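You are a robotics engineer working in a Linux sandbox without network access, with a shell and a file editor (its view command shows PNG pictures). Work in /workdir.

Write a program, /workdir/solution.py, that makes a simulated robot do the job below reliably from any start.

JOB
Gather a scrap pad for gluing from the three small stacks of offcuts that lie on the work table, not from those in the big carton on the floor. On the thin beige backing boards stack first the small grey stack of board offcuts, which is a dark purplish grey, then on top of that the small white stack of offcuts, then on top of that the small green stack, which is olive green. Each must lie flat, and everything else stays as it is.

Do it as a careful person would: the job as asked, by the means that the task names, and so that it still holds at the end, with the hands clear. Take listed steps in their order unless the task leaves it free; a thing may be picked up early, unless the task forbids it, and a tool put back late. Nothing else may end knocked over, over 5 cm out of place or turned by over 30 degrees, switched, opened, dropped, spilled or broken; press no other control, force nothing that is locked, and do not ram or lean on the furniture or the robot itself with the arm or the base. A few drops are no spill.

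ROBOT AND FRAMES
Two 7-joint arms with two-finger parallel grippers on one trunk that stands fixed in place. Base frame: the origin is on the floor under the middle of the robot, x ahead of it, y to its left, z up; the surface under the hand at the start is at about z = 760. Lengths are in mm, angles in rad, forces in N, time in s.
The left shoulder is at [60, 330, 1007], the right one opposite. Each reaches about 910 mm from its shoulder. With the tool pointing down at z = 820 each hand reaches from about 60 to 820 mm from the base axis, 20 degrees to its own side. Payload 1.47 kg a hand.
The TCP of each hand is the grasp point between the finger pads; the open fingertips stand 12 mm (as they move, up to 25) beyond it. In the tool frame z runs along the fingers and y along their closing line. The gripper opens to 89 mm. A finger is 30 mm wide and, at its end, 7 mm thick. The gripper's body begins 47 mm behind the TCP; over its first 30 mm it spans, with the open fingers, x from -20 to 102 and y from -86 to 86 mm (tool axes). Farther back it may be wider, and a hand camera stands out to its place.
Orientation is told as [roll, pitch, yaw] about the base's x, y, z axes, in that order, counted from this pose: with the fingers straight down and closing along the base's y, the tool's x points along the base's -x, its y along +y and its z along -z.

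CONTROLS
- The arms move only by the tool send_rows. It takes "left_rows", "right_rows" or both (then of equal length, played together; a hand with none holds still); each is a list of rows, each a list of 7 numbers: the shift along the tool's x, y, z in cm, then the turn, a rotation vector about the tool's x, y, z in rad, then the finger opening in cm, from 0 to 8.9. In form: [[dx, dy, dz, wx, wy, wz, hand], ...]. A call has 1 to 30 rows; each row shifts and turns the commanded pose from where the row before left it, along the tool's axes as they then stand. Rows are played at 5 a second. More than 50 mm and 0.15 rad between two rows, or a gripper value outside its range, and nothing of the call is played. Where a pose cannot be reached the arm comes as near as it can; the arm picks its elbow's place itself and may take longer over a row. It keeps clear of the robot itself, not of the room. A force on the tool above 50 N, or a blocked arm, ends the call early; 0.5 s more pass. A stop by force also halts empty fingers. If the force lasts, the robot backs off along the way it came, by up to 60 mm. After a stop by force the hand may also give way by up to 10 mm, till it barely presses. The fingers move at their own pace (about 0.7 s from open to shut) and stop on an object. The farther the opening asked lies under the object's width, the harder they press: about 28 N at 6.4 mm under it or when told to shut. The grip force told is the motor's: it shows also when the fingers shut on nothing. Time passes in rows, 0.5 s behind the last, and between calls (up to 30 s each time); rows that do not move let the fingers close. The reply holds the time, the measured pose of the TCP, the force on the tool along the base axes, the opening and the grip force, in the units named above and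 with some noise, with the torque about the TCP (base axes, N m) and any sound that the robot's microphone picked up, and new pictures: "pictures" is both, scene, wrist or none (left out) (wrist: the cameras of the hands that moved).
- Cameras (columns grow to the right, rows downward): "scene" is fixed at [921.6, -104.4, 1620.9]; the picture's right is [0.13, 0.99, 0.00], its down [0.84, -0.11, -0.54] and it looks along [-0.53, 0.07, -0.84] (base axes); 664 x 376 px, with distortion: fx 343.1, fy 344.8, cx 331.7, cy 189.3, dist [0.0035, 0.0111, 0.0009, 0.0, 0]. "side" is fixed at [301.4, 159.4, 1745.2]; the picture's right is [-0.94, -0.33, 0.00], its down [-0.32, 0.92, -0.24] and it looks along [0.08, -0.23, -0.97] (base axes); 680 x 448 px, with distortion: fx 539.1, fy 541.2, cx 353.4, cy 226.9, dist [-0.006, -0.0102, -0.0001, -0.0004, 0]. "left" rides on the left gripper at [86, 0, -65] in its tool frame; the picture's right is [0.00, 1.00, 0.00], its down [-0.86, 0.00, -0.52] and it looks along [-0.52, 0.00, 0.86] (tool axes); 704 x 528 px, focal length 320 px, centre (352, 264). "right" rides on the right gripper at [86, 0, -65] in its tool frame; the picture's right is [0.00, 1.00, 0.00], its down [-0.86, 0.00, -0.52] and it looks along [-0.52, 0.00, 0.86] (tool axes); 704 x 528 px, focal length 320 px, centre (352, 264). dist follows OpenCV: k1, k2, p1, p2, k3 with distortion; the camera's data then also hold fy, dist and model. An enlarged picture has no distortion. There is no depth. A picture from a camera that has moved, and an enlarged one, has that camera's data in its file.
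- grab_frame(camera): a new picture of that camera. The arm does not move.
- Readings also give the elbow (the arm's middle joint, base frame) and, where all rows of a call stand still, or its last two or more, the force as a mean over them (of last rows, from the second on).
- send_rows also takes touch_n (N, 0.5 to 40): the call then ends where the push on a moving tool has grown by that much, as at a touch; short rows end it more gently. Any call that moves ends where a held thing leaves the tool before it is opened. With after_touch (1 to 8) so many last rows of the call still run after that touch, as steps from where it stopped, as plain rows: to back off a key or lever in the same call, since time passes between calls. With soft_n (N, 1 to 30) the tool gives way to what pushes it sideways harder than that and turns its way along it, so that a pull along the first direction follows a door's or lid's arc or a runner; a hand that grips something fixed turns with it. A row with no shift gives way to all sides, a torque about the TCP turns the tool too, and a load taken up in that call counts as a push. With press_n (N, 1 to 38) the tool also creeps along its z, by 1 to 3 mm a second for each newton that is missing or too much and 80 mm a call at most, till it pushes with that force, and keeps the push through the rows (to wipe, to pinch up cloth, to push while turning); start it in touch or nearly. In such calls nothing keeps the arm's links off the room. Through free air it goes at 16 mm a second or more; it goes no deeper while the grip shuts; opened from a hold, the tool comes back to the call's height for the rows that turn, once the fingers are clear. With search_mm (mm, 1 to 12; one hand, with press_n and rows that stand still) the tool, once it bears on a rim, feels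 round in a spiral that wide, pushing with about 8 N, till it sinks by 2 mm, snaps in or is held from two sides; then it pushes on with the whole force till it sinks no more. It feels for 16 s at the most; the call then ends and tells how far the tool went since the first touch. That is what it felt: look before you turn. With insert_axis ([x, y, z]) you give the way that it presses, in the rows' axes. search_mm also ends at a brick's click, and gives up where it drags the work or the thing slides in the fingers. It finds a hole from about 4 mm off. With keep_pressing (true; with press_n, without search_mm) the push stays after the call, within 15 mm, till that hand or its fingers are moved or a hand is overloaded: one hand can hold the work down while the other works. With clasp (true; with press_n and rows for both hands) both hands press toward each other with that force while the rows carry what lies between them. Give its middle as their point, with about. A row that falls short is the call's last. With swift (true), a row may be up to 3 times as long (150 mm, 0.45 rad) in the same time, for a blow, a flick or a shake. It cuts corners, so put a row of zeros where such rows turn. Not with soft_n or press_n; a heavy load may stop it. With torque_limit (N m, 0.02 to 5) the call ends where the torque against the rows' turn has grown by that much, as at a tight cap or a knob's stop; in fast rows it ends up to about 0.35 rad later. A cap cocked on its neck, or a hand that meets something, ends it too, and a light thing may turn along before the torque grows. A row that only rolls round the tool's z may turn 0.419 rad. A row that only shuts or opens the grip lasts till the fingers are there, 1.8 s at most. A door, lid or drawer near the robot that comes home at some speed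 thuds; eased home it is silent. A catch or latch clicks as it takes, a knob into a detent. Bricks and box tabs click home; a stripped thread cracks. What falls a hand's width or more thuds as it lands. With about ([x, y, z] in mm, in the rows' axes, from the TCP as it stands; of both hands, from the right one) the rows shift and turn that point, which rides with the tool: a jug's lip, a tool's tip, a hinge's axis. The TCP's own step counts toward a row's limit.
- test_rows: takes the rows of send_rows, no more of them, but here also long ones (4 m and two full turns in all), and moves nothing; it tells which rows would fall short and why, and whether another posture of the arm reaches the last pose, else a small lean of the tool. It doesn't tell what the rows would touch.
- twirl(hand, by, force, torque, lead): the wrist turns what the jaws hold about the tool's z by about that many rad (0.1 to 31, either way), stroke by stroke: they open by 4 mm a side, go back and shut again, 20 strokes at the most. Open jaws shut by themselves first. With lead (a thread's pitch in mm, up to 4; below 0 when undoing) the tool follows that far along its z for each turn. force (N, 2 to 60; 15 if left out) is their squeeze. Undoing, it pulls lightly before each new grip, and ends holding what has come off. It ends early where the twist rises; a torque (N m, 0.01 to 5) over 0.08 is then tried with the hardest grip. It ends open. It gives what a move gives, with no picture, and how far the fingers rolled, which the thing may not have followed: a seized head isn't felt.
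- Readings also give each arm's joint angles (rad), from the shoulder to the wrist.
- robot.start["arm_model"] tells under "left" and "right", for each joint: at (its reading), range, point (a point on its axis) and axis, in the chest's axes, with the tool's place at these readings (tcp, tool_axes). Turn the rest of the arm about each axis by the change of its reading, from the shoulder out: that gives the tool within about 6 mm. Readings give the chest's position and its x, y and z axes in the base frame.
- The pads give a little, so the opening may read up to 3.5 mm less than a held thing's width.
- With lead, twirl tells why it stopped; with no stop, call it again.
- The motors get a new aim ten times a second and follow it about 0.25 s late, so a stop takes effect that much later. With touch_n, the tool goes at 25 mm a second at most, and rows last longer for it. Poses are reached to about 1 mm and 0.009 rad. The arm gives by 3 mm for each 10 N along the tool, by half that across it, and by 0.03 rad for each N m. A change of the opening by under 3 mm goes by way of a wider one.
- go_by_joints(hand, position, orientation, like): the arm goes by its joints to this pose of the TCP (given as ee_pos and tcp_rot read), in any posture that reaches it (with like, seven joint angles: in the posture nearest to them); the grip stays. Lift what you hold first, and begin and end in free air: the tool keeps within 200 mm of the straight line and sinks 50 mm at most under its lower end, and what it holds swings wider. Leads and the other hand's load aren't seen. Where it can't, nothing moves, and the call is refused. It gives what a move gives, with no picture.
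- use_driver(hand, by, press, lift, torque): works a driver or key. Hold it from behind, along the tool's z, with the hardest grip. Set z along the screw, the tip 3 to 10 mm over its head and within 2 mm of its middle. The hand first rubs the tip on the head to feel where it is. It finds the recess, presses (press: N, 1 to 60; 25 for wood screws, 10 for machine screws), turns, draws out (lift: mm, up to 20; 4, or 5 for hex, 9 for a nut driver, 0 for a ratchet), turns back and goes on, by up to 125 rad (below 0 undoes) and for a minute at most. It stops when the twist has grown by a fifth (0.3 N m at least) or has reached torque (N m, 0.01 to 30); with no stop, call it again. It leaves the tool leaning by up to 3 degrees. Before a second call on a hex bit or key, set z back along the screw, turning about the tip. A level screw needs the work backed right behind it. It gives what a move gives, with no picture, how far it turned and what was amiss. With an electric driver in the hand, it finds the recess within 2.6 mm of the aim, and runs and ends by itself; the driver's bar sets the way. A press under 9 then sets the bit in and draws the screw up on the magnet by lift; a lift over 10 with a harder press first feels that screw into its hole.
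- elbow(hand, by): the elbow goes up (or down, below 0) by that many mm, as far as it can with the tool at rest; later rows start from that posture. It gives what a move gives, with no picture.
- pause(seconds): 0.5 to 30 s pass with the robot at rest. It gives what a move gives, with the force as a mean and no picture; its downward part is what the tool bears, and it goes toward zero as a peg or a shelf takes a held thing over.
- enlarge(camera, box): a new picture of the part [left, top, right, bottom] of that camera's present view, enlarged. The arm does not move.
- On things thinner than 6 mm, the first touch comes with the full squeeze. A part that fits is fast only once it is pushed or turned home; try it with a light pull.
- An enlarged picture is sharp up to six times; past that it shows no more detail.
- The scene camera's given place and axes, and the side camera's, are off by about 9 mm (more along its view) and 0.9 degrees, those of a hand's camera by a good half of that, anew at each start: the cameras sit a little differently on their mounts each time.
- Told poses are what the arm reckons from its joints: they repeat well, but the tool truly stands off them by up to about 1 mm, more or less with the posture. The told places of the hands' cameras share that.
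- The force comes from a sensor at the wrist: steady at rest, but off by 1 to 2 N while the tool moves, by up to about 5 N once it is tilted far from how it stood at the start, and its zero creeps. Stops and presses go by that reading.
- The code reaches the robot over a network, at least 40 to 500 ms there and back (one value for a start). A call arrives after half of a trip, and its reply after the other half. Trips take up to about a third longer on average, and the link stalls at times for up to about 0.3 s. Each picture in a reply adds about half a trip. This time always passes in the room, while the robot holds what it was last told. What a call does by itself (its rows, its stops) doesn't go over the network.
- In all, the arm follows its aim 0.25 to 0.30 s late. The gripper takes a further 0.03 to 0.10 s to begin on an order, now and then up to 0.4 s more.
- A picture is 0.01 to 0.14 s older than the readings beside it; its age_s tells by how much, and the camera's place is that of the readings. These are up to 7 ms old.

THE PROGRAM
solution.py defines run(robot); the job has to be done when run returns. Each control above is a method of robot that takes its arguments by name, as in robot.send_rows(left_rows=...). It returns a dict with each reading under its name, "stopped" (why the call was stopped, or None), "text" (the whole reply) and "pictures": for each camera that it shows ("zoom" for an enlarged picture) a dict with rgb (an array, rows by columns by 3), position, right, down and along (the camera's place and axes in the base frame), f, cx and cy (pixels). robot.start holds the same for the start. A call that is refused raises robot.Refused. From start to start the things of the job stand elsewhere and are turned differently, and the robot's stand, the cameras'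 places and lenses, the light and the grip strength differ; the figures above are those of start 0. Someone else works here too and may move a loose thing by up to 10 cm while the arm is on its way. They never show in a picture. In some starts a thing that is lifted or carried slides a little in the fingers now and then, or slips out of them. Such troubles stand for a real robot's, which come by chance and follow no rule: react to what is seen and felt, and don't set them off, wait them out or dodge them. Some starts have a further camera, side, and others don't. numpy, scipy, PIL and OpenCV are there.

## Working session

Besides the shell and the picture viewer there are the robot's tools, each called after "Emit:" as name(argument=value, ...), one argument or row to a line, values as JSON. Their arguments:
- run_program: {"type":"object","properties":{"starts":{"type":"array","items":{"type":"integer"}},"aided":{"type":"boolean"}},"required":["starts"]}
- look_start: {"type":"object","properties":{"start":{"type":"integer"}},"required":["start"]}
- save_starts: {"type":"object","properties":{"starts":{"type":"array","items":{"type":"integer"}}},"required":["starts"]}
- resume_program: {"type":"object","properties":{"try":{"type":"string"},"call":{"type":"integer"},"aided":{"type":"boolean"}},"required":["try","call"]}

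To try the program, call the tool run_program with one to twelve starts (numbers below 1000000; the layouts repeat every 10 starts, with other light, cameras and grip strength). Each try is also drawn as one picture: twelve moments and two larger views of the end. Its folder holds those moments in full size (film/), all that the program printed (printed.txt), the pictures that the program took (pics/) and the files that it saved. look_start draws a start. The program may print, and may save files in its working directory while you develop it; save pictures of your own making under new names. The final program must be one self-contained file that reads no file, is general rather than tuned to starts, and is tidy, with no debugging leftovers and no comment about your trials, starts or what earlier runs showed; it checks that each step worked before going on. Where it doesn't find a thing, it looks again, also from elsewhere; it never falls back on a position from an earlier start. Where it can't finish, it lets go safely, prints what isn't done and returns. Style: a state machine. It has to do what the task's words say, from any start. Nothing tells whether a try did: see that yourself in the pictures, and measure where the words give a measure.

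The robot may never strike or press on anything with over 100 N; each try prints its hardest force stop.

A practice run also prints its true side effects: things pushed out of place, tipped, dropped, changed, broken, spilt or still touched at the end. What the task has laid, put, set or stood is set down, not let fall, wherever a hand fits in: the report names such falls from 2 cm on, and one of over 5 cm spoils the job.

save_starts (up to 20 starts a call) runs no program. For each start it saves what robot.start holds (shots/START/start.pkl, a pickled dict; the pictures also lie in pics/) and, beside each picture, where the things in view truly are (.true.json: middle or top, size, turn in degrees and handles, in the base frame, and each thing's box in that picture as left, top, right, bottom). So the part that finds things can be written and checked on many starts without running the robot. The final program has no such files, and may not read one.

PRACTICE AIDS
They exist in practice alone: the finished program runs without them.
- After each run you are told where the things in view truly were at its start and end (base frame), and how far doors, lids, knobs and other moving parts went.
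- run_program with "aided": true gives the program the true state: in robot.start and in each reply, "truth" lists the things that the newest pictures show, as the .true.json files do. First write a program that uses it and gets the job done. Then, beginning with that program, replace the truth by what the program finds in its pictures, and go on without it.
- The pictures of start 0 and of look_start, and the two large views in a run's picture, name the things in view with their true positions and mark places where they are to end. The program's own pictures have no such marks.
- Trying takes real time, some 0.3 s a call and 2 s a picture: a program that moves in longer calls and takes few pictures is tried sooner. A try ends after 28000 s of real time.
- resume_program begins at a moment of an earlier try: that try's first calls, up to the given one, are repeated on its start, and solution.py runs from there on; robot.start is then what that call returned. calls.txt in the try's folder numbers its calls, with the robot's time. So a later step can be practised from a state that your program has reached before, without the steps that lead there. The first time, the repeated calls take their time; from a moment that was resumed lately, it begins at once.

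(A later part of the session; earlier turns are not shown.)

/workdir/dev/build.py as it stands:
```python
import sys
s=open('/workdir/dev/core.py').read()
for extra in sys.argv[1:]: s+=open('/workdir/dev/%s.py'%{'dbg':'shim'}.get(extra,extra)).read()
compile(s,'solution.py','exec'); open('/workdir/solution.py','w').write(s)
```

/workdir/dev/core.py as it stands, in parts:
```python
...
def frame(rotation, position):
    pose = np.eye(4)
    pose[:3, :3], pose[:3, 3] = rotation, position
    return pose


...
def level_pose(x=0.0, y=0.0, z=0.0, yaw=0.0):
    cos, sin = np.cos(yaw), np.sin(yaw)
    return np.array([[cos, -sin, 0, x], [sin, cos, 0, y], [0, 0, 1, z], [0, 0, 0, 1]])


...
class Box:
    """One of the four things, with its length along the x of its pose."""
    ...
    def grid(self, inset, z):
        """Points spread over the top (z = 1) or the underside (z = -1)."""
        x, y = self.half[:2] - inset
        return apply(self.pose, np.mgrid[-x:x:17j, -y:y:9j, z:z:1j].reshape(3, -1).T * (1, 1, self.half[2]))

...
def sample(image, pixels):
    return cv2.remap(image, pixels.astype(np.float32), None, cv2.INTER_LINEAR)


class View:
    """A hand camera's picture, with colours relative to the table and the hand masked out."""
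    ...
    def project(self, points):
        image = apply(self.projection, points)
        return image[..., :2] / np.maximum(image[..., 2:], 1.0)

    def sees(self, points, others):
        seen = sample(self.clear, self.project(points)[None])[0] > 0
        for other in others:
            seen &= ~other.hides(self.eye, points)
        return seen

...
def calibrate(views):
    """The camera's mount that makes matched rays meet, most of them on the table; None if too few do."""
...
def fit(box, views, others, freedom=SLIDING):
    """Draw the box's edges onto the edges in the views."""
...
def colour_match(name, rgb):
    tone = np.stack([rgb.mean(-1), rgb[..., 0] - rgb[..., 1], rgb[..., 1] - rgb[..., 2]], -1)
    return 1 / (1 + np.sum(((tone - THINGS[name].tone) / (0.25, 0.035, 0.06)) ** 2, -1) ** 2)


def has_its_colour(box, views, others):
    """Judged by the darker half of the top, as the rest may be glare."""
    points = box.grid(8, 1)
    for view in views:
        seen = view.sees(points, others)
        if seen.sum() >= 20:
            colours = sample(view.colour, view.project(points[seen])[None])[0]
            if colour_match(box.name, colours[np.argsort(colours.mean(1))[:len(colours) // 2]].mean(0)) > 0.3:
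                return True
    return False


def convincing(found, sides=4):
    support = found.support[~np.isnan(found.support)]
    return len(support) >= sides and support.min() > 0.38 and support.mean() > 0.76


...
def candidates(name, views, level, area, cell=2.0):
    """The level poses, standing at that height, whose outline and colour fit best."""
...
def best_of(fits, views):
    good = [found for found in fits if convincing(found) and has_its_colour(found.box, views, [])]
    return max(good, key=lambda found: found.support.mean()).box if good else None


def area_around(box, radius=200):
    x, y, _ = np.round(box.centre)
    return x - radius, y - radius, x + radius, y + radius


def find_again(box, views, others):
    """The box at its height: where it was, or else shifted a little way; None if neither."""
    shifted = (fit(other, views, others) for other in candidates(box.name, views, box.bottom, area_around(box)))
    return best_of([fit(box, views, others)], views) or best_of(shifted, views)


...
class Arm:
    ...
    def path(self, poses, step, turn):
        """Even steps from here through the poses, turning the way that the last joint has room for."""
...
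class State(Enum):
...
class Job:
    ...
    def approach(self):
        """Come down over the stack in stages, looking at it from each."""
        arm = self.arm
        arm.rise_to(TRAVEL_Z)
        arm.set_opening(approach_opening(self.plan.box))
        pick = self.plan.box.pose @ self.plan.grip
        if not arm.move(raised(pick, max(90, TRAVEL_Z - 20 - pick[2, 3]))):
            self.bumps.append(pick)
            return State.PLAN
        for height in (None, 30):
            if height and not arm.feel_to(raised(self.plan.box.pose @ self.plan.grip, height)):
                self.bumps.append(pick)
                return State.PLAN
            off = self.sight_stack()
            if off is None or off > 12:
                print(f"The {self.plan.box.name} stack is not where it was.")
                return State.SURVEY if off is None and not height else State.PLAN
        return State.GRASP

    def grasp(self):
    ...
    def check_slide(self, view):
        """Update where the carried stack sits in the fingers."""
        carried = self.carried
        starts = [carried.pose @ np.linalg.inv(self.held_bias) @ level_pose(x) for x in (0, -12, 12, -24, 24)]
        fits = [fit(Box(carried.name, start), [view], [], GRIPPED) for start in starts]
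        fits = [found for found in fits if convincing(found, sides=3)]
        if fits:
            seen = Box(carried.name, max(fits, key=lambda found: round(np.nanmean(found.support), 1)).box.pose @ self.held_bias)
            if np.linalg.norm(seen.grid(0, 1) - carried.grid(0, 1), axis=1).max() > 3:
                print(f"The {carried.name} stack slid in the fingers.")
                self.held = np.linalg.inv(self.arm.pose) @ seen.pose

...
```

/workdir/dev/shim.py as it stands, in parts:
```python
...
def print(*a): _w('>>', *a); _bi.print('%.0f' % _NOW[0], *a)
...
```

```bash
cd /workdir; sed -n 900,940p dev/core.py; cut -c1-230 runs/004_start30/log.txt | head -90; ls runs/004_start30/pics | head -40
```

```text
        self.lower_onto(self.plan.box)
        if not self.grips_stack():
            return self.lost_stack()
        self.let_go()
        return State.SURVEY

    def inspect(self):
        """See from two sides how the stack has come to lie."""
        arm, name = self.arm, self.plan.box.name
        placed = self.boxes[name]
        arm.rise_to(arm.pose[2, 3] + 70)
        views = []
        for swing in (-0.6, 0.6):
            heading = arm.azimuth(placed.pose) + swing
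            pose = level_pose(*placed.centre[:2], TRAVEL_Z + 70, heading) @ tool_pose((-60, 0, 0), 0, 0.55)
            while arm.stretch(pose) > ARM_LENGTH - 15:
                pose = level_pose(yaw=heading - swing) @ level_pose(-5) @ level_pose(yaw=swing - heading) @ pose
            arm.move(pose)
            views.append(arm.look())
        box = find_again(placed, views, [])
        if box is None:
            return State.SURVEY
        backing = fit(self.pad[0], views, self.pad[1:] + [box])
        if not convincing(backing, sides=3) or np.linalg.norm(backing.box.centre - self.pad[0].centre) > 7:
            return State.SURVEY
        self.boxes[name] = box.settled(self.others(name))
        return State.PLAN

    def leave(self):
        """Take the hand away, and tell what is not done."""
        self.arm.park()
        for name in ORDER[self.layers:]:
            print(f"Not done: the {name} stack is not on the pad.")
        return State.END


def run(robot):
    Job(robot).run()
   2.8 #1  rows l 11  [329.9, 429.9, 1080.2] w 88.8 0.0 F [-0.1, 0.0, 0.1] J [0.3, -0.7, -0.4, 2.3, -0.3, 1.6, -2.1]  
   5.3 #2  rows r 9  [399.9, -39.6, 1059.8] w 88.8 0.2 F [0.3, -0.4, 0.2] J [1.6, 0.2, -1.1, 1.6, 0.3, 1.7, -2.7]  
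   5.3 #3  truth [('grey ', [456.0, -208.0, 771.0], 15.0, 0), ('backi', [665.0, -176.0, 765.0], -99.0, 0), ('white', [335.0, 111.0, 773.0], -179.0, 0), ('green', [417.0, -7.0, 771.0], 0.0, 0)]
   7.7 #4  rows r 8  [600.0, -170.6, 1060.4] w 88.8 0.0 F [0.2, -0.7, 0.3] J [0.7, 0.7, -0.9, 0.9, 0.6, 1.9, -3.0]  
   7.7 #5  truth [('grey ', [456.0, -208.0, 771.0], 15.0, 0), ('backi', [665.0, -176.0, 765.0], -99.0, 0), ('white', [335.0, 111.0, 773.0], -179.0, 0), ('green', [417.0, -7.0, 771.0], 0.0, 0)]
  11.0 #6  rows r 13  [579.9, -30.1, 1059.8] w 88.8 0.0 F [0.6, -0.8, -0.3] J [1.2, 0.7, -1.3, 1.3, 0.8, 1.6, -1.5]  
  11.0 #7  truth [('grey ', [456.0, -208.0, 771.0], 15.0, 0), ('backi', [665.0, -176.0, 765.0], -99.0, 0), ('white', [335.0, 111.0, 773.0], -179.0, 0), ('green', [417.0, -7.0, 771.0], 0.0, 0)]
  14.5 #8  rows r 14  [760.6, -129.4, 1060.3] w 88.8 0.0 F [0.1, 0.3, -0.4] J [1.0, 0.9, -1.4, 1.2, 1.1, 1.2, -0.3]  
  14.5 #9  truth [('grey ', [456.0, -208.0, 771.0], 15.0, 0), ('backi', [665.0, -176.0, 765.0], -99.0, 0), ('white', [335.0, 111.0, 773.0], -179.0, 0), ('green', [417.0, -7.0, 771.0], 0.0, 0)]
  16.9 #10  rows r 8  [559.5, -0.0, 1060.8] w 88.8 0.1 F [0.3, -0.1, -0.2] J [1.5, 0.8, -1.5, 1.3, 0.9, 1.6, -0.0]  
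  16.9 #11  truth [('grey ', [456.0, -208.0, 771.0], 15.0, 0), ('backi', [665.0, -176.0, 765.0], -99.0, 0), ('white', [335.0, 111.0, 773.0], -179.0, 0), ('green', [417.0, -7.0, 771.0], 0.0, 0)]
  20.2 #12  rows r 13  [480.9, -149.9, 1060.6] w 88.8 0.1 F [-0.4, 0.1, -0.1] J [1.7, 1.1, -2.0, 1.8, 0.8, 1.7, 1.0]  
  20.2 #13  truth [('grey ', [456.0, -208.0, 771.0], 15.0, 0), ('backi', [665.0, -176.0, 765.0], -99.0, 0), ('white', [335.0, 111.0, 773.0], -179.0, 0), ('green', [417.0, -7.0, 771.0], 0.0, 0)]
  20.2 #13 == survey -> State.PLAN 46.6s
  20.2 #13     backing(664.2 -175.1 765.0 y171.1 t0.0) green(415.7 -6.2 771.0 y89.7 t0.0) white(332.5 110.2 773.0 y2.5 t0.0) grey(454.5 -207.3 771.0 y15.1 t0.0)
  20.2 #14  test every row is in reach
  20.2 #14 == make_plan -> State.APPROACH 8.4s
  20.2 #14     plan right cost 0.7 lean 20 shift -8 grey(454.5 -207.3 771.0 y15.1 t0.0) grey(664.2 -175.1 781.0 y-8.9 t0.0) stretch 250 468
  29.6 #15  rows r 1  [480.9, -149.8, 1060.5] w 84.0 0.0 F [-0.2, 0.2, 0.2] J [1.7, 1.1, -2.0, 1.8, 0.8, 1.7, 1.0]  
  30.6 #16  rows r 2  [480.9, -149.8, 1060.5] w 84.0 0.1 F [-0.2, 0.3, 0.1] J [1.7, 1.1, -2.0, 1.8, 0.8, 1.7, 1.0]  
  34.0 #17  rows r 14  [446.7, -209.1, 879.6] w 84.0 0.0 F [0.1, -0.2, -0.7] J [2.2, 0.9, -1.9, 2.6, 1.3, 0.9, -0.8]  
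  34.0 #18  truth [('grey ', [456.0, -208.0, 771.0], 15.0, 0), ('backi', [665.0, -176.0, 765.0], -99.0, 0), ('white', [335.0, 111.0, 773.0], -179.0, 0), ('green', [417.0, -7.0, 771.0], 0.0, 0)]
  34.0 #18   fit 1  grey(455.4 -207.9 771.0 y16.0 t0.0) [1. 1. 1. 1.] moved [ 0.6 -0.9  0. ]
  37.7 #19  rows r 15 T [447.2, -209.8, 817.3] w 84.0 0.0 F [0.3, -0.3, -0.4] J [2.0, 0.8, -1.6, 2.6, 1.5, 0.7, -1.0]  
  37.7 #20  truth [('grey ', [456.0, -208.0, 771.0], 15.0, 0), ('backi', [665.0, -176.0, 765.0], -99.0, 0), ('white', [335.0, 111.0, 773.0], -179.0, 0), ('green', [417.0, -7.0, 771.0], 0.0, 0)]
  37.7 #20   fit 1  grey(455.8 -208.3 771.0 y15.1 t0.0) [0.98 1.   1.   1.  ] moved [ 0.3 -0.4  0. ]
  37.7 #20 == approach -> State.GRASP 18.7s
  39.1 #21  rows r 3  [448.4, -210.5, 813.5] w 84.0 0.1 F [0.3, -0.1, -0.2] J [2.0, 0.8, -1.6, 2.6, 1.5, 0.7, -1.0]  
  41.9 #22  rows r 11 T [448.3, -210.2, 786.4] w 84.0 0.1 F [-0.1, 0.0, -0.4] J [1.9, 0.8, -1.4, 2.6, 1.6, 0.7, -1.0]  
  41.9 #23  truth [('grey ', [456.0, -208.0, 771.0], 15.0, 0), ('backi', [665.0, -176.0, 765.0], -99.0, 0), ('white', [335.0, 111.0, 773.0], -179.0, 0), ('green', [417.0, -7.0, 771.0], 0.0, 0)]
  41.9 #23   fit 1  grey(455.8 -207.8 771.0 y14.1 t0.0) [nan  1.  1.  1.] moved [ 0.2  0.5 -0. ]
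  43.5 #24  rows r 1  [448.3, -210.2, 786.5] w 70.0 22.8 F [0.1, 0.2, 0.3] J [1.9, 0.8, -1.4, 2.6, 1.6, 0.7, -1.0]  
  44.5 #25  rows r 2  [448.3, -210.2, 786.5] w 70.0 23.1 F [0.8, 0.4, -0.3] J [1.9, 0.8, -1.4, 2.6, 1.6, 0.7, -1.0]  
  44.5 #26  truth [('grey ', [456.0, -208.0, 771.0], 15.0, 0), ('backi', [665.0, -176.0, 765.0], -99.0, 0), ('white', [335.0, 111.0, 773.0], -179.0, 0), ('green', [417.0, -7.0, 771.0], 0.0, 0)]
  44.5 #26   fit 1 G grey(455.8 -208.3 771.7 y14.8 t1.5) [nan  1.  1.  1.] moved [-0.1 -0.2  0.7]
  44.5 #26 == grasp -> State.CARRY 13.9s
  47.9 #27  rows r 13  [621.3, -169.6, 829.2] w 70.0 22.5 F [-0.4, 0.1, -1.6] J [1.5, 1.1, -1.3, 2.0, 1.3, 0.8, -0.3]  
  47.9 #28  truth [('grey ', [630.0, -171.0, 813.0], -9.0, 1), ('backi', [665.0, -176.0, 765.0], -99.0, 0), ('white', [335.0, 111.0, 773.0], -179.0, 0), ('green', [417.0, -7.0, 771.0], 0.0, 0)]
  47.9 #28   fit 1 G grey(628.8 -170.9 814.9 y-9.3 t3.1) [nan  1.  1.  1.] moved [-0.3  0.1  0.4]
  47.9 #28   fit 1 G grey(628.9 -170.9 814.8 y-9.2 t2.9) [nan  1.  1.  1.] moved [11.8  0.2  0.3]
  47.9 #28   fit 1 G grey(629.3 -170.7 813.9 y-9.7 t5.5) [0.67 1.   1.   1.  ] moved [-11.9   0.4  -0.6]
  47.9 #28   fit 1 G grey(592.4 -165.0 813.2 y-9.8 t0.5) [ nan 0.31  nan  nan] moved [-13.2  -0.   -0. ]
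  47.9 #28   fit 1 G grey(666.2 -177.0 821.3 y-8.4 t13.9) [0.5  0.98 0.88 0.73] moved [13.8  0.1  5.6]
  47.9 #28   fit 1  backing(664.8 -175.9 765.0 y171.5 t0.0) [0.98  nan 1.   1.  ] moved [-0.7  0.7  0. ]
  47.9 #28 == carry -> State.SET_DOWN 7.8s
  49.9 #29  rows r 6  [656.8, -173.4, 828.6] w 70.0 23.0 F [-0.1, 0.2, -1.6] J [1.3, 1.1, -1.3, 1.8, 1.3, 0.9, -0.3]  
  49.9 #30  truth [('grey ', [665.0, -175.0, 813.0], -9.0, 1), ('backi', [665.0, -176.0, 765.0], -99.0, 0), ('white', [335.0, 111.0, 773.0], -179.0, 0), ('green', [417.0, -7.0, 771.0], 0.0, 0)]
  49.9 #30   fit 1 G grey(664.2 -175.0 813.7 y-8.8 t4.3) [nan  1.  1.  1.] moved [-0.3 -0.2 -0.1]
  49.9 #30   fit 1 G grey(628.3 -169.1 812.9 y-8.5 t2.8) [ nan 0.43  nan  nan] moved [-24.7  -0.    0.2]
  49.9 #30   fit 1 G grey(677.3 -176.8 816.6 y-9.1 t1.4) [0.6 1.  1.  1. ] moved [ 0.9 -0.1  2.3]
  49.9 #30   fit 1 G grey(624.7 -168.6 812.6 y-9.9 t1.9) [ nan 0.28  nan  nan] moved [-16.4  -0.1   0. ]
  49.9 #30   fit 1 G grey(677.2 -176.9 816.6 y-9.0 t1.1) [0.55 1.   1.   1.  ] moved [-11.1  -0.1   2.3]
  49.9 #30 >> The grey stack slid in the fingers.
  52.0 #31  rows r 7 T [657.5, -173.5, 804.8] w 70.0 22.9 F [-0.1, -0.1, -1.3] J [1.3, 1.1, -1.3, 1.8, 1.3, 0.9, -0.2]  
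  54.5 #32  rows r 14 T [656.9, -174.2, 798.5] w 70.0 22.8 F [-0.2, 0.3, -0.4] J [1.3, 1.1, -1.2, 1.8, 1.3, 0.9, -0.3] stopped in row 10 (right hand): the force on the tool changed by as much as was asked; the commanded pose now l
  54.5 #33  truth [('grey ', [665.0, -176.0, 783.0], -9.0, 2), ('backi', [665.0, -176.0, 765.0], -99.0, 0), ('white', [335.0, 111.0, 773.0], -179.0, 0), ('green', [417.0, -7.0, 771.0], 0.0, 0)]
  54.5 #33   fit 1  backing(665.2 -176.0 765.0 y171.5 t0.0) [ 1. nan  1.  1.] moved [-1.1  0.7 -0. ]
  55.6 #34  rows r 1  [657.6, -174.3, 797.6] w 83.5 0.1 F [0.1, 0.3, 0.0] J [1.3, 1.1, -1.2, 1.8, 1.3, 0.9, -0.3]  
  56.6 #35  rows r 2  [657.5, -174.3, 797.7] w 83.5 0.1 F [0.0, 0.4, -0.2] J [1.3, 1.1, -1.2, 1.8, 1.3, 0.9, -0.3]  
  56.6 #35 == set_down -> State.INSPECT 17.6s
  58.0 #36  rows r 4  [657.1, -174.0, 868.0] w 83.5 0.0 F [-0.1, 0.2, -0.3] J [1.3, 1.1, -1.4, 1.8, 1.2, 1.0, -0.2]  
  59.8 #37  rows r 6  [606.9, -154.2, 969.8] w 83.5 0.1 F [0.1, 0.3, -0.2] J [1.7, 1.1, -1.7, 2.0, 1.1, 0.9, 0.1]  
  59.8 #38  truth [('grey ', [664.0, -176.0, 781.0], -9.0, 0), ('backi', [665.0, -176.0, 765.0], -99.0, 0), ('white', [335.0, 111.0, 773.0], -179.0, 0), ('green', [417.0, -7.0, 771.0], 0.0, 0)]
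  62.8 #39  rows r 11  [624.4, -220.3, 969.9] w 83.5 0.0 F [0.7, -0.7, -0.8] J [1.3, 0.5, -1.4, 2.0, 1.2, 1.0, -1.5]  
  62.8 #40  truth [('grey ', [664.0, -176.0, 781.0], -9.0, 0), ('backi', [665.0, -176.0, 765.0], -99.0, 0), ('white', [335.0, 111.0, 773.0], -179.0, 0), ('green', [417.0, -7.0, 771.0], 0.0, 0)]
  62.8 #40   fit 2  grey(663.7 -173.7 781.0 y-8.1 t0.0) [1.   1.   0.96 1.  ] moved [-0.4  1.7  0. ]
  62.8 #40   fit 2  backing(665.1 -176.6 765.0 y171.4 t0.0) [1.   0.88 1.   1.  ] moved [-1.1  1.4  0. ]
  62.8 #40 == inspect -> State.PLAN 9.3s
  62.8 #40     backing(664.2 -175.1 765.0 y171.1 t0.0) green(415.7 -6.2 771.0 y89.7 t0.0) white(332.5 110.2 773.0 y2.5 t0.0) grey(663.7 -173.7 781.0 y-8.1 t0.0)
  62.8 #40 >> The grey stack lies on the pad.
  62.8 #40 == make_plan -> State.PLAN 0.0s
  62.8 #41  test every row is in reach
  62.8 #41 == make_plan -> State.APPROACH 1.3s
  62.8 #41     plan right cost 0.1 lean 20 shift 0 white(332.5 110.2 773.0 y2.5 t0.0) white(663.7 -173.7 805.0 y-8.1 t0.0) stretch 400 475
  67.1 #42  rows r 13  [330.2, 108.5, 882.3] w 83.5 0.1 F [0.1, 0.3, -0.2] J [1.4, 0.2, -0.3, 2.2, -0.4, 0.7, 1.4]  
  67.1 #43  truth [('grey ', [664.0, -176.0, 781.0], -9.0, 0), ('backi', [665.0, -176.0, 765.0], -99.0, 0), ('white', [335.0, 111.0, 773.0], -179.0, 0), ('green', [417.0, -7.0, 771.0], 0.0, 0)]
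  67.1 #43   fit 1  white(334.6 110.8 773.0 y1.2 t0.0) [1. 1. 1. 1.] moved [2.1 0.5 0. ]
  67.1 #43   fit 1  white(355.7 129.7 773.0 y90.5 t0.0) [1.   1.   0.86 0.28] moved [ 3.1 -6.1 -0. ]
  67.1 #43   fit 1  white(334.6 110.8 773.0 y1.2 t0.0) [1. 1. 1. 1.] moved [-11.4  -1.2   0. ]
  67.1 #43   fit 1  white(355.9 129.5 773.0 y90.3 t0.0) [1.   0.82 0.88 0.29] moved [ 2.9  7.7 -0. ]
  67.1 #43   fit 1  white(374.3 115.2 773.0 y80.7 t0.0) [0.38 1.   0.09 0.27] moved [1.2 1.6 0. ]
  67.1 #43 >> The white stack is not where it was.
  67.1 #43 == approach -> State.SURVEY 5.4s
  68.9 #44  rows r 4  [330.7, 108.5, 960.2] w 83.5 0.1 F [-0.1, 0.0, -0.5] J [1.3, 0.0, -0.2, 2.1, -0.4, 0.9, 1.3]  
  70.1 #45  rows r 1  [330.7, 108.5, 960.3] w 88.3 0.1 F [0.0, -0.2, -0.4] J [1.3, 0.0, -0.2, 2.1, -0.4, 0.9, 1.3]  
  71.1 #46  rows r 2  [330.7, 108.5, 960.3] w 88.3 0.1 F [0.1, -0.2, -0.4] J [1.3, 0.0, -0.2, 2.1, -0.4, 0.9, 1.3]  
  76.7 #47  rows r 25  [399.0, -40.2, 1060.4] w 88.3 0.1 F [0.7, -0.6, 0.6] J [1.5, 0.1, -1.0, 1.6, 0.3, 1.7, -2.6]  
  76.7 #48  truth [('grey ', [664.0, -176.0, 781.0], -9.0, 0), ('backi', [665.0, -176.0, 765.0], -99.0, 0), ('white', [335.0, 111.0, 773.0], -179.0, 0), ('green', [417.0, -7.0, 771.0], 0.0, 0)]
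  79.0 #49  rows r 8  [600.8, -170.2, 1059.3] w 88.3 0.1 F [0.5, -0.5, 0.5] J [0.7, 0.7, -0.9, 0.9, 0.6, 1.9, -2.9]  
  79.0 #50  truth [('grey ', [664.0, -176.0, 781.0], -9.0, 0), ('backi', [665.0, -176.0, 765.0], -99.0, 0), ('white', [335.0, 111.0, 773.0], -179.0, 0), ('green', [417.0, -7.0, 771.0], 0.0, 0)]
000_left.json
000_left.png
000_right.json
000_right.png
000_scene.json
000_scene.png
000_side.json
000_side.png
004_right.json
004_right.png
006_right.json
006_right.png
009_right.json
009_right.png
011_right.json
011_right.png
014_right.json
014_right.png
016_right.json
016_right.png
023_right.json
023_right.png
025_right.json
025_right.png
029_right.json
029_right.png
033_right.json
033_right.png
035_right.json
035_right.png
038_right.json
038_right.png
041_right.json
041_right.png
047_right.json
047_right.png
050_right.json
050_right.png
053_right.json
053_right.png
```

```bash
cd /workdir; cat > dev/replay.py <<'EOF'
"""load a run's log.pkl and give the hand views with the calibrated mount"""
import pickle, sys, numpy as np, importlib.util
spec = importlib.util.spec_from_file_location('core', '/workdir/dev/core.py'); C = importlib.util.module_from_spec(spec); spec.loader.exec_module(C)
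import os
def load(run):
    start, log = pickle.load(open(f'/workdir/runs/{run}/log.pkl', 'rb'))
    last = {'left': start, 'right': start}; out = {}
    for i, (k, kw, r) in enumerate(log, 1):
        if 'right_ee_pos' in r: last = {'left': r, 'right': r}
        if k == 'grab_frame' and kw['camera'] in last:
            h = kw['camera']; rd = last[h]
            pose = C.frame(C.Rotation.from_euler('xyz', rd[h+'_tcp_rot']).as_matrix() @ C.FINGERS_DOWN, rd[h+'_ee_pos'])
            out[i] = (h, r['pictures'][h], pose, min(rd[h+'_gripper_width'], 89), r.get('truth'))
    return start, log, out
def views(run):
    start, log, out = load(run)
    f = f'/workdir/runs/{run}/mounts.pkl'
    if os.path.exists(f): mounts = pickle.load(open(f, 'rb'))
    else:
        mounts = {}
        for h in ('left', 'right'):
            first = [o for o in out.values() if o[0] == h][:6]
            if len(first) == 6: mounts[h] = C.calibrate([C.View(*o[1:4], None) for o in first])
        pickle.dump(mounts, open(f, 'wb'))
    V = {}
    for i, o in out.items():
        V[i] = C.View(*o[1:4], mounts.get(o[0])); V[i].truth = o[4]
    return V
NAMES = {'grey ': 'grey', 'white': 'white', 'green': 'green', 'backi': 'backing'}
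def truth_boxes(truth):
    B = {}
    for o in truth or []:
        if o['name'].endswith(' stack') and o['centre'][2] > 700 and o['name'][:5] in NAMES:
            n = NAMES[o['name'][:5]]
            B[n] = C.Box(n, C.level_pose(*o['centre'], np.radians(o['yaw'] + (90 if n == 'backing' else 0))))
    return B
EOF
python3 - <<'EOF'
import sys; sys.path.insert(0,'/workdir/dev')
from replay import *
from PIL import Image
V=views('004_start30')
for i in (3,5,7,9,11,13,43):
    v=V[i]; b=truth_boxes(v.truth)['white']
    p=b.grid(8,1); s=v.sees(p,[])
    if s.sum()>=20:
        c=C.sample(v.colour,v.project(p[s])[None])[0]; d=c[np.argsort(c.mean(1))[:len(c)//2]].mean(0)
        print(i,s.sum(),d.round(3),C.colour_match('white',d).round(2))
Image.fromarray(V[43].rgb).save('/tmp/a.png')
EOF
```

```text
3 153 [0.909 0.89  0.893] 1.0
7 153 [0.936 0.91  0.915] 0.98
11 143 [0.899 0.885 0.888] 1.0
13 153 [0.921 0.907 0.912] 1.0
43 153 [0.495 0.479 0.471] 0.13
```

View /tmp/a.png

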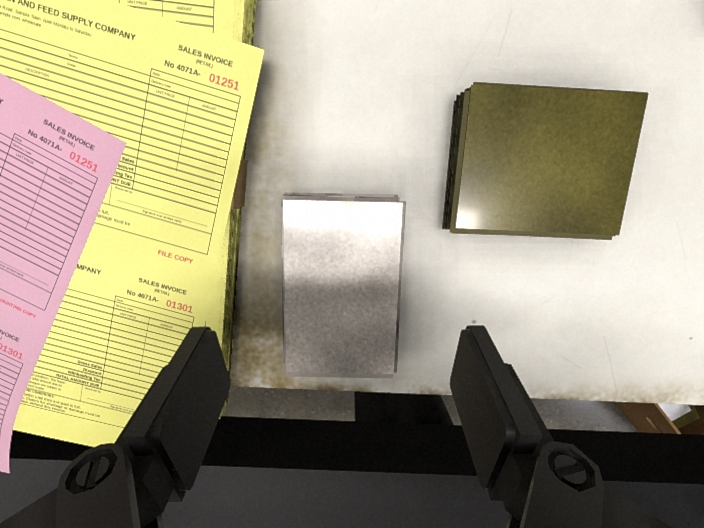

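```bash
cd /workdir; python3 - <<'EOF'
import sys; sys.path.insert(0,'/workdir/dev')
from replay import *
from PIL import Image
V=views('004_start30')
ims=[V[i].rgb for i in (26,28,30,33)]
Image.fromarray(np.vstack([np.hstack(ims[:2]),np.hstack(ims[2:])])).save('/tmp/a.png')
EOF
```

```text
(no output)
```

View /tmp/a.png

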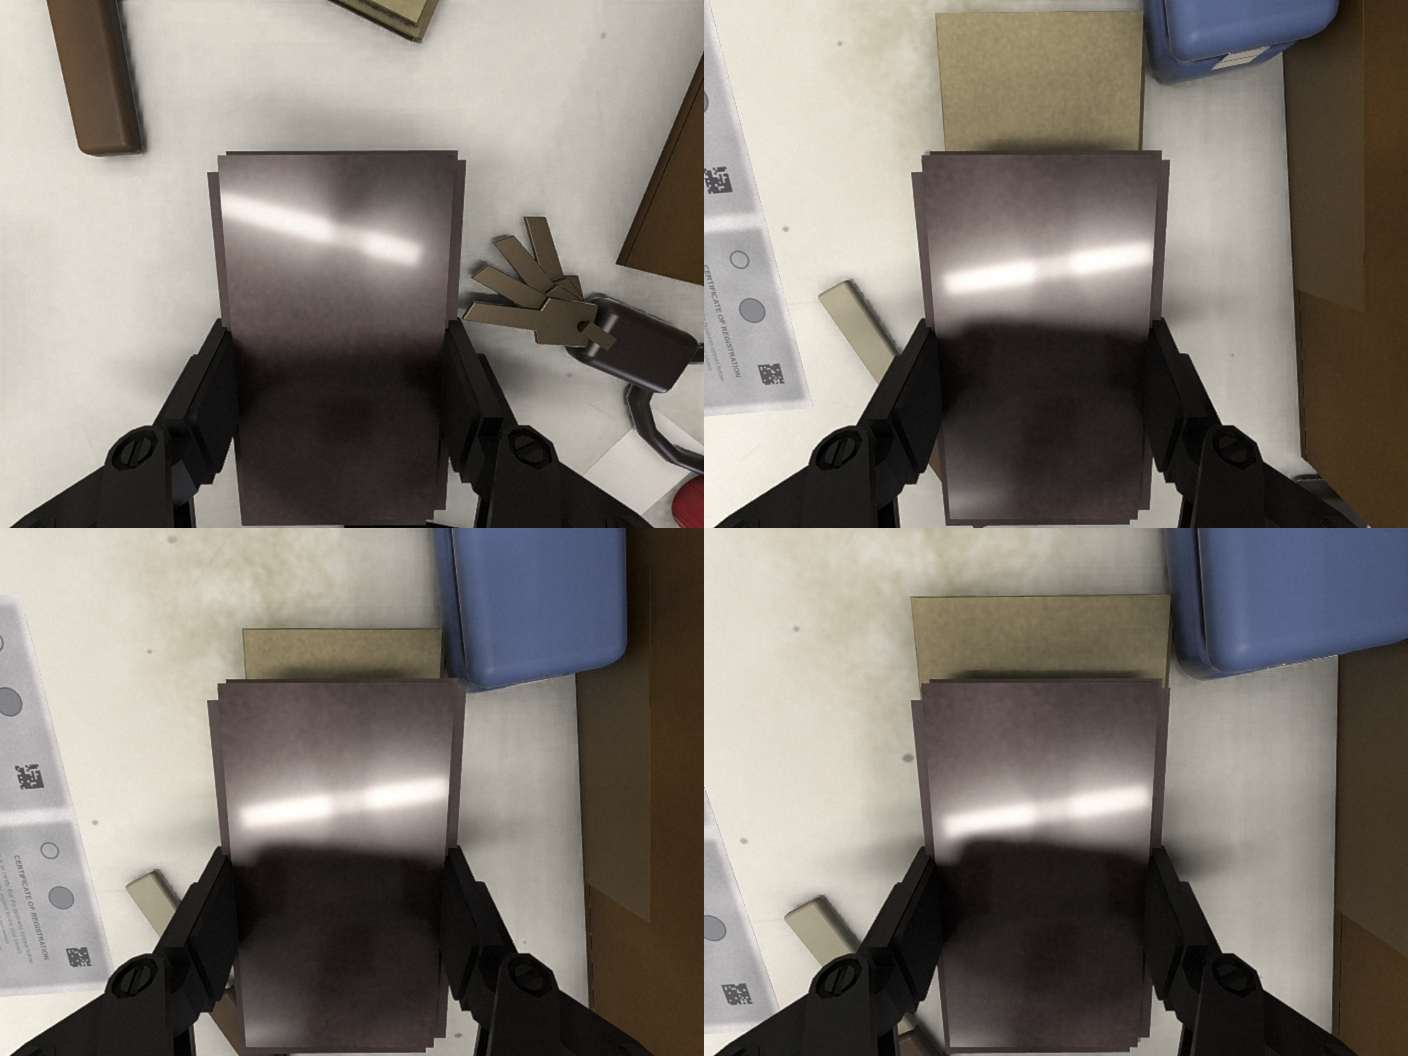

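```bash
cd /workdir; python3 - <<'EOF'
s=open('dev/core.py').read()
s=s.replace('''def has_its_colour(box, views, others):
    """Judged by the darker half of the top, as the rest may be glare."""
    points = box.grid(8, 1)
    for view in views:
        seen = view.sees(points, others)
        if seen.sum() >= 20:
            colours = sample(view.colour, view.project(points[seen])[None])[0]
            if colour_match(box.name, colours[np.argsort(colours.mean(1))[:len(colours) // 2]].mean(0)) > 0.3:
                return True
    return False
''','''def has_its_colour(box, views):
    """Judged by the darker half of the top, as the rest may be glare, or by all of it, as it may mirror the hand."""
    points = box.grid(8, 1)
    for view in views:
        seen = view.sees(points, [])
        if seen.sum() >= 20:
            colours = sample(view.colour, view.project(points[seen])[None])[0]
            darker = colours[np.argsort(colours.mean(1))[:len(colours) // 2]]
            if colour_match(box.name, np.array([darker.mean(0), colours.mean(0)])).max() > 0.3:
                return True
    return False
''')
s=s.replace("has_its_colour(found.box, views, [])","has_its_colour(found.box, views)")
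s=s.replace('''    shifted = (fit(other, views, others) for other in candidates(box.name, views, box.bottom, area_around(box)))
    return best_of([fit(box, views, others)], views) or best_of(shifted, views)
''','''    found = fit(box, views, others)
    if convincing(found):
        return found.box
    shifted = candidates(box.name, views, box.bottom, area_around(box))
    return best_of((fit(other, views, others) for other in shifted), views)
''')
s=s.replace('''                print(f"The {self.plan.box.name} stack is not where it was.")
                return State.SURVEY if off is None and not height else State.PLAN
''','''                print(f"The {self.plan.box.name} stack is not where it was.")
                self.bumps.append(pick)
                return State.SURVEY if off is None and not height else State.PLAN
''')
s=s.replace("carried.grid(0, 1), axis=1).max() > 3:","carried.grid(0, 1), axis=1).max() > 5:")
open('dev/core.py','w').write(s)
EOF
python3 dev/build.py dbg
```

```text
(no output)
```

Emit:
run_program(
  starts=[30,31,32],
  aided=true,
)

```text
start 30: the program ran to its end; ended at 233 s after 148 calls; force stops 0; side effects: none; picture: runs/005_start30/film.png
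truly, at the start (base frame, mm): grey board offcut stack middle [456.0, -208.0, 771.0], turned 15.0 degrees; backing board stack middle [665.0, -176.0, 765.0], turned -99.0 degrees; white offcut stack middle [335.0, 111.0, 773.0], turned -179.0 degrees; green offcut stack middle [417.0, -7.0, 771.0], turned 0.0 degrees; white tape roll middle [571.0, -359.0, 821.0], turned -90.0 degrees; key middle [484.0, -275.0, 771.0], turned to 0.0 degrees (shut 0.0, open 40.0); key bunch middle [468.0, -345.0, 768.0], turned -108.0 degrees; key middle [489.0, -275.0, 768.0], turned to 0.0 degrees (shut 0.0, open 60.0); black type box lid middle [596.0, -362.0, 800.0], turned -89.0 degrees; key middle [495.0, -277.0, 765.0], turned to 0.0 degrees (shut 0.0, open 80.0); key middle [499.0, -281.0, 762.0], turned to 0.0 degrees (shut 0.0, open 100.0); paper clip middle [423.0, -290.0, 761.0], turned -150.0 degrees; red bottle cap middle [420.0, -388.0, 767.0], turned -90.0 degrees; white paper slip middle [416.0, -346.0, 760.0], its own corners [[388.0, -315.0, 760.0], [375.0, -349.0, 760.0], [444.0, -377.0, 760.0], [458.0, -343.0, 760.0]], 100% lying open; black type box middle [596.0, -362.0, 785.0], turned -89.0 degrees; black rag middle [310.0, -278.0, 772.0], its own corners [[241.0, -325.0, 763.0], [381.0, -321.0, 764.0], [374.0, -230.0, 761.0], [237.0, -239.0, 757.0]], 67% lying open
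truly, at the end (base frame, mm): grey board offcut stack middle [665.0, -176.0, 781.0], turned -10.0 degrees; backing board stack middle [665.0, -176.0, 765.0], turned -99.0 degrees; white offcut stack middle [665.0, -173.0, 805.0], turned 171.0 degrees; green offcut stack middle [663.0, -173.0, 829.0], turned -97.0 degrees; pink invoice sheet 01251 middle [342.0, 396.0, 784.0], its own corners [[267.0, 556.0, 785.0], [172.0, 363.0, 765.0], [417.0, 236.0, 785.0], [515.0, 429.0, 783.0]], 100% lying open; red rag middle [278.0, -383.0, 770.0], its own corners [[264.0, -312.0, 762.0], [270.0, -454.0, 762.0], [299.0, -449.0, 765.0], [297.0, -317.0, 766.0]], 68% lying open; flowered rag middle [352.0, -397.0, 759.0], its own corners [[313.0, -313.0, 767.0], [308.0, -446.0, 707.0], [385.0, -444.0, 698.0], [386.0, -313.0, 763.0]], 55% lying open; yellow invoice sheet 01251 middle [359.0, 296.0, 784.0], its own corners [[250.0, 434.0, 784.0], [198.0, 225.0, 777.0], [468.0, 158.0, 785.0], [520.0, 367.0, 785.0]], 100% lying open; pink invoice sheet 01252 middle [350.0, 566.0, 784.0], its own corners [[210.0, 673.0, 780.0], [212.0, 457.0, 779.0], [491.0, 459.0, 785.0], [489.0, 675.0, 785.0]], 100% lying open; red bottle cap middle [420.0, -388.0, 767.0], turned -90.0 degrees; pink invoice sheet 01253 middle [390.0, 562.0, 784.0], its own corners [[249.0, 667.0, 784.0], [253.0, 452.0, 784.0], [531.0, 456.0, 784.0], [528.0, 672.0, 784.0]], 100% lying open; pink invoice sheet 01254 middle [393.0, 563.0, 784.0], its own corners [[251.0, 668.0, 784.0], [256.0, 452.0, 784.0], [535.0, 458.0, 784.0], [530.0, 674.0, 784.0]], 100% lying open; pink invoice sheet 01255 middle [394.0, 564.0, 784.0], its own corners [[252.0, 669.0, 784.0], [257.0, 453.0, 784.0], [536.0, 459.0, 784.0], [531.0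, 675.0, 784.0]], 100% lying open; pink invoice sheet 01256 middle [395.0, 563.0, 783.0], its own corners [[253.0, 667.0, 783.0], [258.0, 451.0, 783.0], [537.0, 459.0, 783.0], [532.0, 675.0, 783.0]], 100% lying open; yellow invoice sheet 01252 middle [390.0, 292.0, 784.0], its own corners [[258.0, 409.0, 784.0], [243.0, 194.0, 784.0], [522.0, 174.0, 784.0], [537.0, 390.0, 784.0]], 100% lying open; yellow invoice sheet 01253 middle [389.0, 290.0, 784.0], its own corners [[259.0, 409.0, 784.0], [241.0, 193.0, 784.0], [519.0, 171.0, 784.0], [537.0, 386.0, 784.0]], 100% lying open
truly, parts that move: key turns from 0 (shut) to 40 (open) degrees: 0 at the start, 0 to 0 on the way, 0 at the end; key turns from 0 (shut) to 60 (open) degrees: 0 at the start, 0 to 0 on the way, 0 at the end; key turns from 0 (shut) to 80 (open) degrees: 0 at the start, 0 to 0 on the way, 0 at the end; key turns from 0 (shut) to 100 (open) degrees: 0 at the start, 0 to 0 on the way, 0 at the end; blue case lid turns from 0 (shut) to 110 (open) degrees: -0 at the start, -0 to -0 on the way, -0 at the end
51 The grey stack slipped out of the fingers.
92 The grey stack is not where it was.
95 The grey stack is not where it was.
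160 The grey stack lies on the pad.
194 The white stack lies on the pad.
229 The green stack lies on the pad.

start 31: the program ran to its end; ended at 168 s after 99 calls; force stops 0; side effects: none; picture: runs/005_start31/film.png
truly, at the start (base frame, mm): grey board offcut stack middle [470.0, -1.0, 771.0], turned 169.0 degrees; backing board stack middle [670.0, -142.0, 765.0], turned -92.0 degrees; white offcut stack middle [394.0, 121.0, 773.0], turned 179.0 degrees; green offcut stack middle [601.0, 144.0, 771.0], turned -117.0 degrees; yellow invoice sheet 01251 middle [459.0, 346.0, 784.0], its own corners [[350.0, 484.0, 784.0], [298.0, 275.0, 777.0], [568.0, 208.0, 785.0], [620.0, 417.0, 785.0]], 100% lying open; black rag middle [410.0, -228.0, 772.0], its own corners [[341.0, -275.0, 763.0], [481.0, -271.0, 764.0], [474.0, -180.0, 761.0], [337.0, -189.0, 757.0]], 67% lying open; yellow invoice sheet 01255 middle [488.0, 338.0, 783.0], its own corners [[359.0, 458.0, 783.0], [340.0, 243.0, 783.0], [618.0, 218.0, 783.0], [636.0, 433.0, 783.0]], 100% lying open; yellow invoice sheet 01256 middle [489.0, 337.0, 783.0], its own corners [[361.0, 458.0, 783.0], [340.0, 243.0, 783.0], [618.0, 216.0, 783.0], [638.0, 431.0, 783.0]], 100% lying open; yellow invoice sheet 01254 middle [489.0, 339.0, 784.0], its own corners [[360.0, 459.0, 784.0], [340.0, 244.0, 784.0], [618.0, 218.0, 784.0], [638.0, 434.0, 784.0]], 100% lying open; yellow invoice sheet 01253 middle [489.0, 340.0, 784.0], its own corners [[359.0, 459.0, 784.0], [341.0, 243.0, 784.0], [619.0, 221.0, 784.0], [637.0, 436.0, 784.0]], 100% lying open; yellow invoice sheet 01252 middle [490.0, 342.0, 784.0], its own corners [[358.0, 459.0, 784.0], [343.0, 244.0, 784.0], [622.0, 224.0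, 784.0], [637.0, 440.0, 784.0]], 100% lying open; banded yellow invoice bundle 01257 middle [488.0, 337.0, 777.0], turned -96.0 degrees; banded yellow invoice bundle 01401 middle [489.0, 338.0, 766.0], turned -96.0 degrees; paper clip middle [523.0, -240.0, 761.0], turned -150.0 degrees; red rag middle [378.0, -333.0, 770.0], its own corners [[364.0, -262.0, 762.0], [370.0, -404.0, 762.0], [399.0, -399.0, 765.0], [397.0, -267.0, 766.0]], 68% lying open; white paper slip middle [516.0, -296.0, 760.0], its own corners [[488.0, -265.0, 760.0], [475.0, -299.0, 760.0], [544.0, -327.0, 760.0], [558.0, -293.0, 760.0]], 100% lying open
truly, at the end (base frame, mm): grey board offcut stack middle [670.0, -143.0, 781.0], turned 177.0 degrees; backing board stack middle [670.0, -142.0, 765.0], turned -92.0 degrees; white offcut stack middle [671.0, -145.0, 805.0], turned 176.0 degrees; green offcut stack middle [671.0, -144.0, 829.0], turned -94.0 degrees; pink invoice sheet 01251 middle [442.0, 446.0, 784.0], its own corners [[367.0, 606.0, 785.0], [272.0, 413.0, 765.0], [517.0, 286.0, 785.0], [615.0, 479.0, 783.0]], 100% lying open; red rag middle [378.0, -333.0, 770.0], its own corners [[364.0, -262.0, 762.0], [370.0, -404.0, 762.0], [399.0, -399.0, 765.0], [397.0, -267.0, 766.0]], 68% lying open; yellow invoice sheet 01251 middle [459.0, 346.0, 784.0], its own corners [[350.0, 484.0, 784.0], [298.0, 275.0, 777.0], [568.0, 208.0, 785.0], [620.0, 417.0, 785.0]], 100% lying open; yellow invoice sheet 01252 middle [490.0, 342.0, 784.0], its own corners [[358.0, 459.0, 784.0], [343.0, 244.0, 784.0], [622.0, 224.0, 784.0], [637.0, 440.0, 784.0]], 100% lying open; yellow invoice sheet 01253 middle [489.0, 340.0, 784.0], its own corners [[359.0, 459.0, 784.0], [341.0, 243.0, 784.0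], [619.0, 221.0, 784.0], [637.0, 436.0, 784.0]], 100% lying open; yellow invoice sheet 01254 middle [489.0, 339.0, 784.0], its own corners [[360.0, 459.0, 784.0], [340.0, 244.0, 784.0], [618.0, 218.0, 784.0], [638.0, 434.0, 784.0]], 100% lying open; yellow invoice sheet 01255 middle [488.0, 338.0, 783.0], its own corners [[359.0, 458.0, 783.0], [340.0, 243.0, 783.0], [618.0, 218.0, 783.0], [636.0, 433.0, 783.0]], 100% lying open; yellow invoice sheet 01256 middle [489.0, 337.0, 783.0], its own corners [[361.0, 458.0, 783.0], [340.0, 243.0, 783.0], [618.0, 216.0, 783.0], [638.0, 431.0, 783.0]], 100% lying open; flowered rag middle [452.0, -347.0, 759.0], its own corners [[413.0, -263.0, 767.0], [408.0, -396.0, 707.0], [485.0, -394.0, 698.0], [487.0, -263.0, 763.0]], 55% lying open; banded yellow invoice bundle 01257 middle [488.0, 337.0, 777.0], turned -96.0 degrees; banded yellow invoice bundle 01401 middle [489.0, 338.0, 766.0], turned -96.0 degrees; pink invoice sheet 01252 middle [450.0, 616.0, 784.0], its own corners [[310.0, 723.0, 780.0], [312.0, 507.0, 779.0], [591.0, 509.0, 785.0], [589.0, 725.0, 785.0]], 100% lying open
truly, parts that move: key turns from 0 (shut) to 40 (open) degrees: 0 at the start, 0 to 0 on the way, 0 at the end; key turns from 0 (shut) to 40 (open) degrees: 0 at the start, 0 to 0 on the way, 0 at the end; key turns from 0 (shut) to 60 (open) degrees: 0 at the start, 0 to 0 on the way, 0 at the end; key turns from 0 (shut) to 80 (open) degrees: 0 at the start, 0 to 0 on the way, 0 at the end; key turns from 0 (shut) to 100 (open) degrees: 0 at the start, 0 to 0 on the way, 0 at the end; blue case lid turns from 0 (shut) to 110 (open) degrees: -0 at the start, -0 to -0 on the way, -0 at the end
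73 The grey stack lies on the pad.
113 The white stack lies on the pad.
124 The green stack is not where it was.
164 The green stack lies on the pad.

start 32: the program ran to its end; ended at 806 s after 455 calls; force stops 0; side effects: none; picture: runs/005_start32/film.png
truly, at the start (base frame, mm): grey board offcut stack middle [446.0, -62.0, 771.0], turned -35.0 degrees; backing board stack middle [874.0, -69.0, 765.0], turned 107.0 degrees; white offcut stack middle [341.0, 108.0, 773.0], turned -5.0 degrees; green offcut stack middle [490.0, 146.0, 771.0], turned -87.0 degrees; black rag middle [360.0, -228.0, 772.0], its own corners [[291.0, -275.0, 763.0], [431.0, -271.0, 764.0], [424.0, -180.0, 761.0], [287.0, -189.0, 757.0]], 67% lying open; paper clip middle [473.0, -240.0, 761.0], turned -150.0 degrees; key middle [534.0, -225.0, 771.0], turned to 0.0 degrees (shut 0.0, open 40.0); key middle [539.0, -225.0, 768.0], turned to 0.0 degrees (shut 0.0, open 60.0); key middle [545.0, -227.0, 765.0], turned to 0.0 degrees (shut 0.0, open 80.0); white paper slip middle [466.0, -296.0, 760.0], its own corners [[438.0, -265.0, 760.0], [425.0, -299.0, 760.0], [494.0, -327.0, 760.0], [508.0, -293.0, 760.0]], 100% lying open; key bunch middle [518.0, -295.0, 768.0], turned -108.0 degrees; key middle [549.0, -231.0, 762.0], turned to 0.0 degrees (shut 0.0, open 100.0); yellow invoice sheet 01255 middle [438.0, 338.0, 783.0], its own corners [[309.0, 458.0, 783.0], [290.0, 243.0, 783.0], [568.0, 218.0, 783.0], [586.0, 433.0, 783.0]], 100% lying open; yellow invoice sheet 01256 middle [439.0, 337.0, 783.0], its own corners [[311.0, 458.0, 783.0], [290.0, 243.0, 783.0], [568.0, 216.0, 783.0], [588.0, 431.0, 783.0]], 100% lying open; yellow invoice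 sheet 01254 middle [439.0, 339.0, 784.0], its own corners [[310.0, 459.0, 784.0], [290.0, 244.0, 784.0], [568.0, 218.0, 784.0], [588.0, 434.0, 784.0]], 100% lying open; yellow invoice sheet 01253 middle [439.0, 340.0, 784.0], its own corners [[309.0, 459.0, 784.0], [291.0, 243.0, 784.0], [569.0, 221.0, 784.0], [587.0, 436.0, 784.0]], 100% lying open
truly, at the end (base frame, mm): grey board offcut stack middle [877.0, -69.0, 781.0], turned 17.0 degrees; backing board stack middle [874.0, -69.0, 765.0], turned 107.0 degrees; white offcut stack middle [383.0, 37.0, 773.0], turned -10.0 degrees; green offcut stack middle [490.0, 146.0, 771.0], turned -87.0 degrees; pink invoice sheet 01251 middle [392.0, 446.0, 784.0], its own corners [[317.0, 606.0, 785.0], [222.0, 413.0, 765.0], [467.0, 286.0, 785.0], [565.0, 479.0, 783.0]], 100% lying open; yellow invoice sheet 01251 middle [409.0, 346.0, 784.0], its own corners [[300.0, 484.0, 784.0], [248.0, 275.0, 777.0], [518.0, 208.0, 785.0], [570.0, 417.0, 785.0]], 100% lying open; red rag middle [328.0, -333.0, 770.0], its own corners [[314.0, -262.0, 762.0], [320.0, -404.0, 762.0], [349.0, -399.0, 765.0], [347.0, -267.0, 766.0]], 68% lying open; yellow invoice sheet 01252 middle [440.0, 342.0, 784.0], its own corners [[308.0, 459.0, 784.0], [293.0, 244.0, 784.0], [572.0, 224.0, 784.0], [587.0, 440.0, 784.0]], 100% lying open; yellow invoice sheet 01253 middle [439.0, 340.0, 784.0], its own corners [[309.0, 459.0, 784.0], [291.0, 243.0, 784.0], [569.0, 221.0, 784.0], [587.0, 436.0, 784.0]], 100% lying open; yellow invoice sheet 01254 middle [439.0, 339.0, 784.0], its own corners [[310.0, 459.0, 784.0], [290.0, 244.0, 784.0], [568.0, 218.0, 784.0], [588.0, 434.0, 784.0]], 100% lying open; yellow invoice sheet 01255 middle [438.0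, 338.0, 783.0], its own corners [[309.0, 458.0, 783.0], [290.0, 243.0, 783.0], [568.0, 218.0, 783.0], [586.0, 433.0, 783.0]], 100% lying open; yellow invoice sheet 01256 middle [439.0, 337.0, 783.0], its own corners [[311.0, 458.0, 783.0], [290.0, 243.0, 783.0], [568.0, 216.0, 783.0], [588.0, 431.0, 783.0]], 100% lying open; banded yellow invoice bundle 01257 middle [438.0, 337.0, 777.0], turned -96.0 degrees; flowered rag middle [402.0, -347.0, 759.0], its own corners [[363.0, -263.0, 767.0], [358.0, -396.0, 707.0], [435.0, -394.0, 698.0], [437.0, -263.0, 763.0]], 55% lying open; banded yellow invoice bundle 01401 middle [439.0, 338.0, 766.0], turned -96.0 degrees; red bottle cap middle [470.0, -338.0, 767.0], turned -90.0 degrees
truly, parts that move: key turns from 0 (shut) to 40 (open) degrees: 0 at the start, 0 to 0 on the way, 0 at the end; key turns from 0 (shut) to 60 (open) degrees: 0 at the start, 0 to 0 on the way, 0 at the end; key turns from 0 (shut) to 80 (open) degrees: 0 at the start, 0 to 0 on the way, 0 at the end; key turns from 0 (shut) to 100 (open) degrees: 0 at the start, 0 to 0 on the way, 0 at the end; blue case lid turns from 0 (shut) to 110 (open) degrees: -0 at the start, -0 to -0 on the way, -0 at the end; key turns from 0 (shut) to 100 (open) degrees: 0 at the start, 0 to 0 on the way, 0 at the end; key turns from 0 (shut) to 40 (open) degrees: 0 at the start, 0 to 0 on the way, 0 at the end
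39 The grey stack is not where it was.
83 The grey stack is not where it was.
131 The grey stack is not where it was.
205 The grey stack lies on the pad.
220 The white stack is not where it was.
235 The white stack is not where it was.
244 The white stack is not where it was.
252 The white stack is not where it was.
256 The white stack is not where it was.
313 The pad is not where it was.
319 The white stack slid in the fingers.
384 The pad is not where it was.
390 The white stack slid in the fingers.
452 The pad is not where it was.
458 The white stack slid in the fingers.
520 The pad is not where it was.
526 The white stack slid in the fingers.
574 The white stack is not where it was.
596 The pad is not where it was.
602 The white stack slid in the fingers.
651 The white stack is not where it was.
655 The white stack is not where it was.
713 The pad is not where it was.
784 The pad is not where it was.
806 Not done: the white stack is not on the pad.
806 Not done: the green stack is not on the pad.
```

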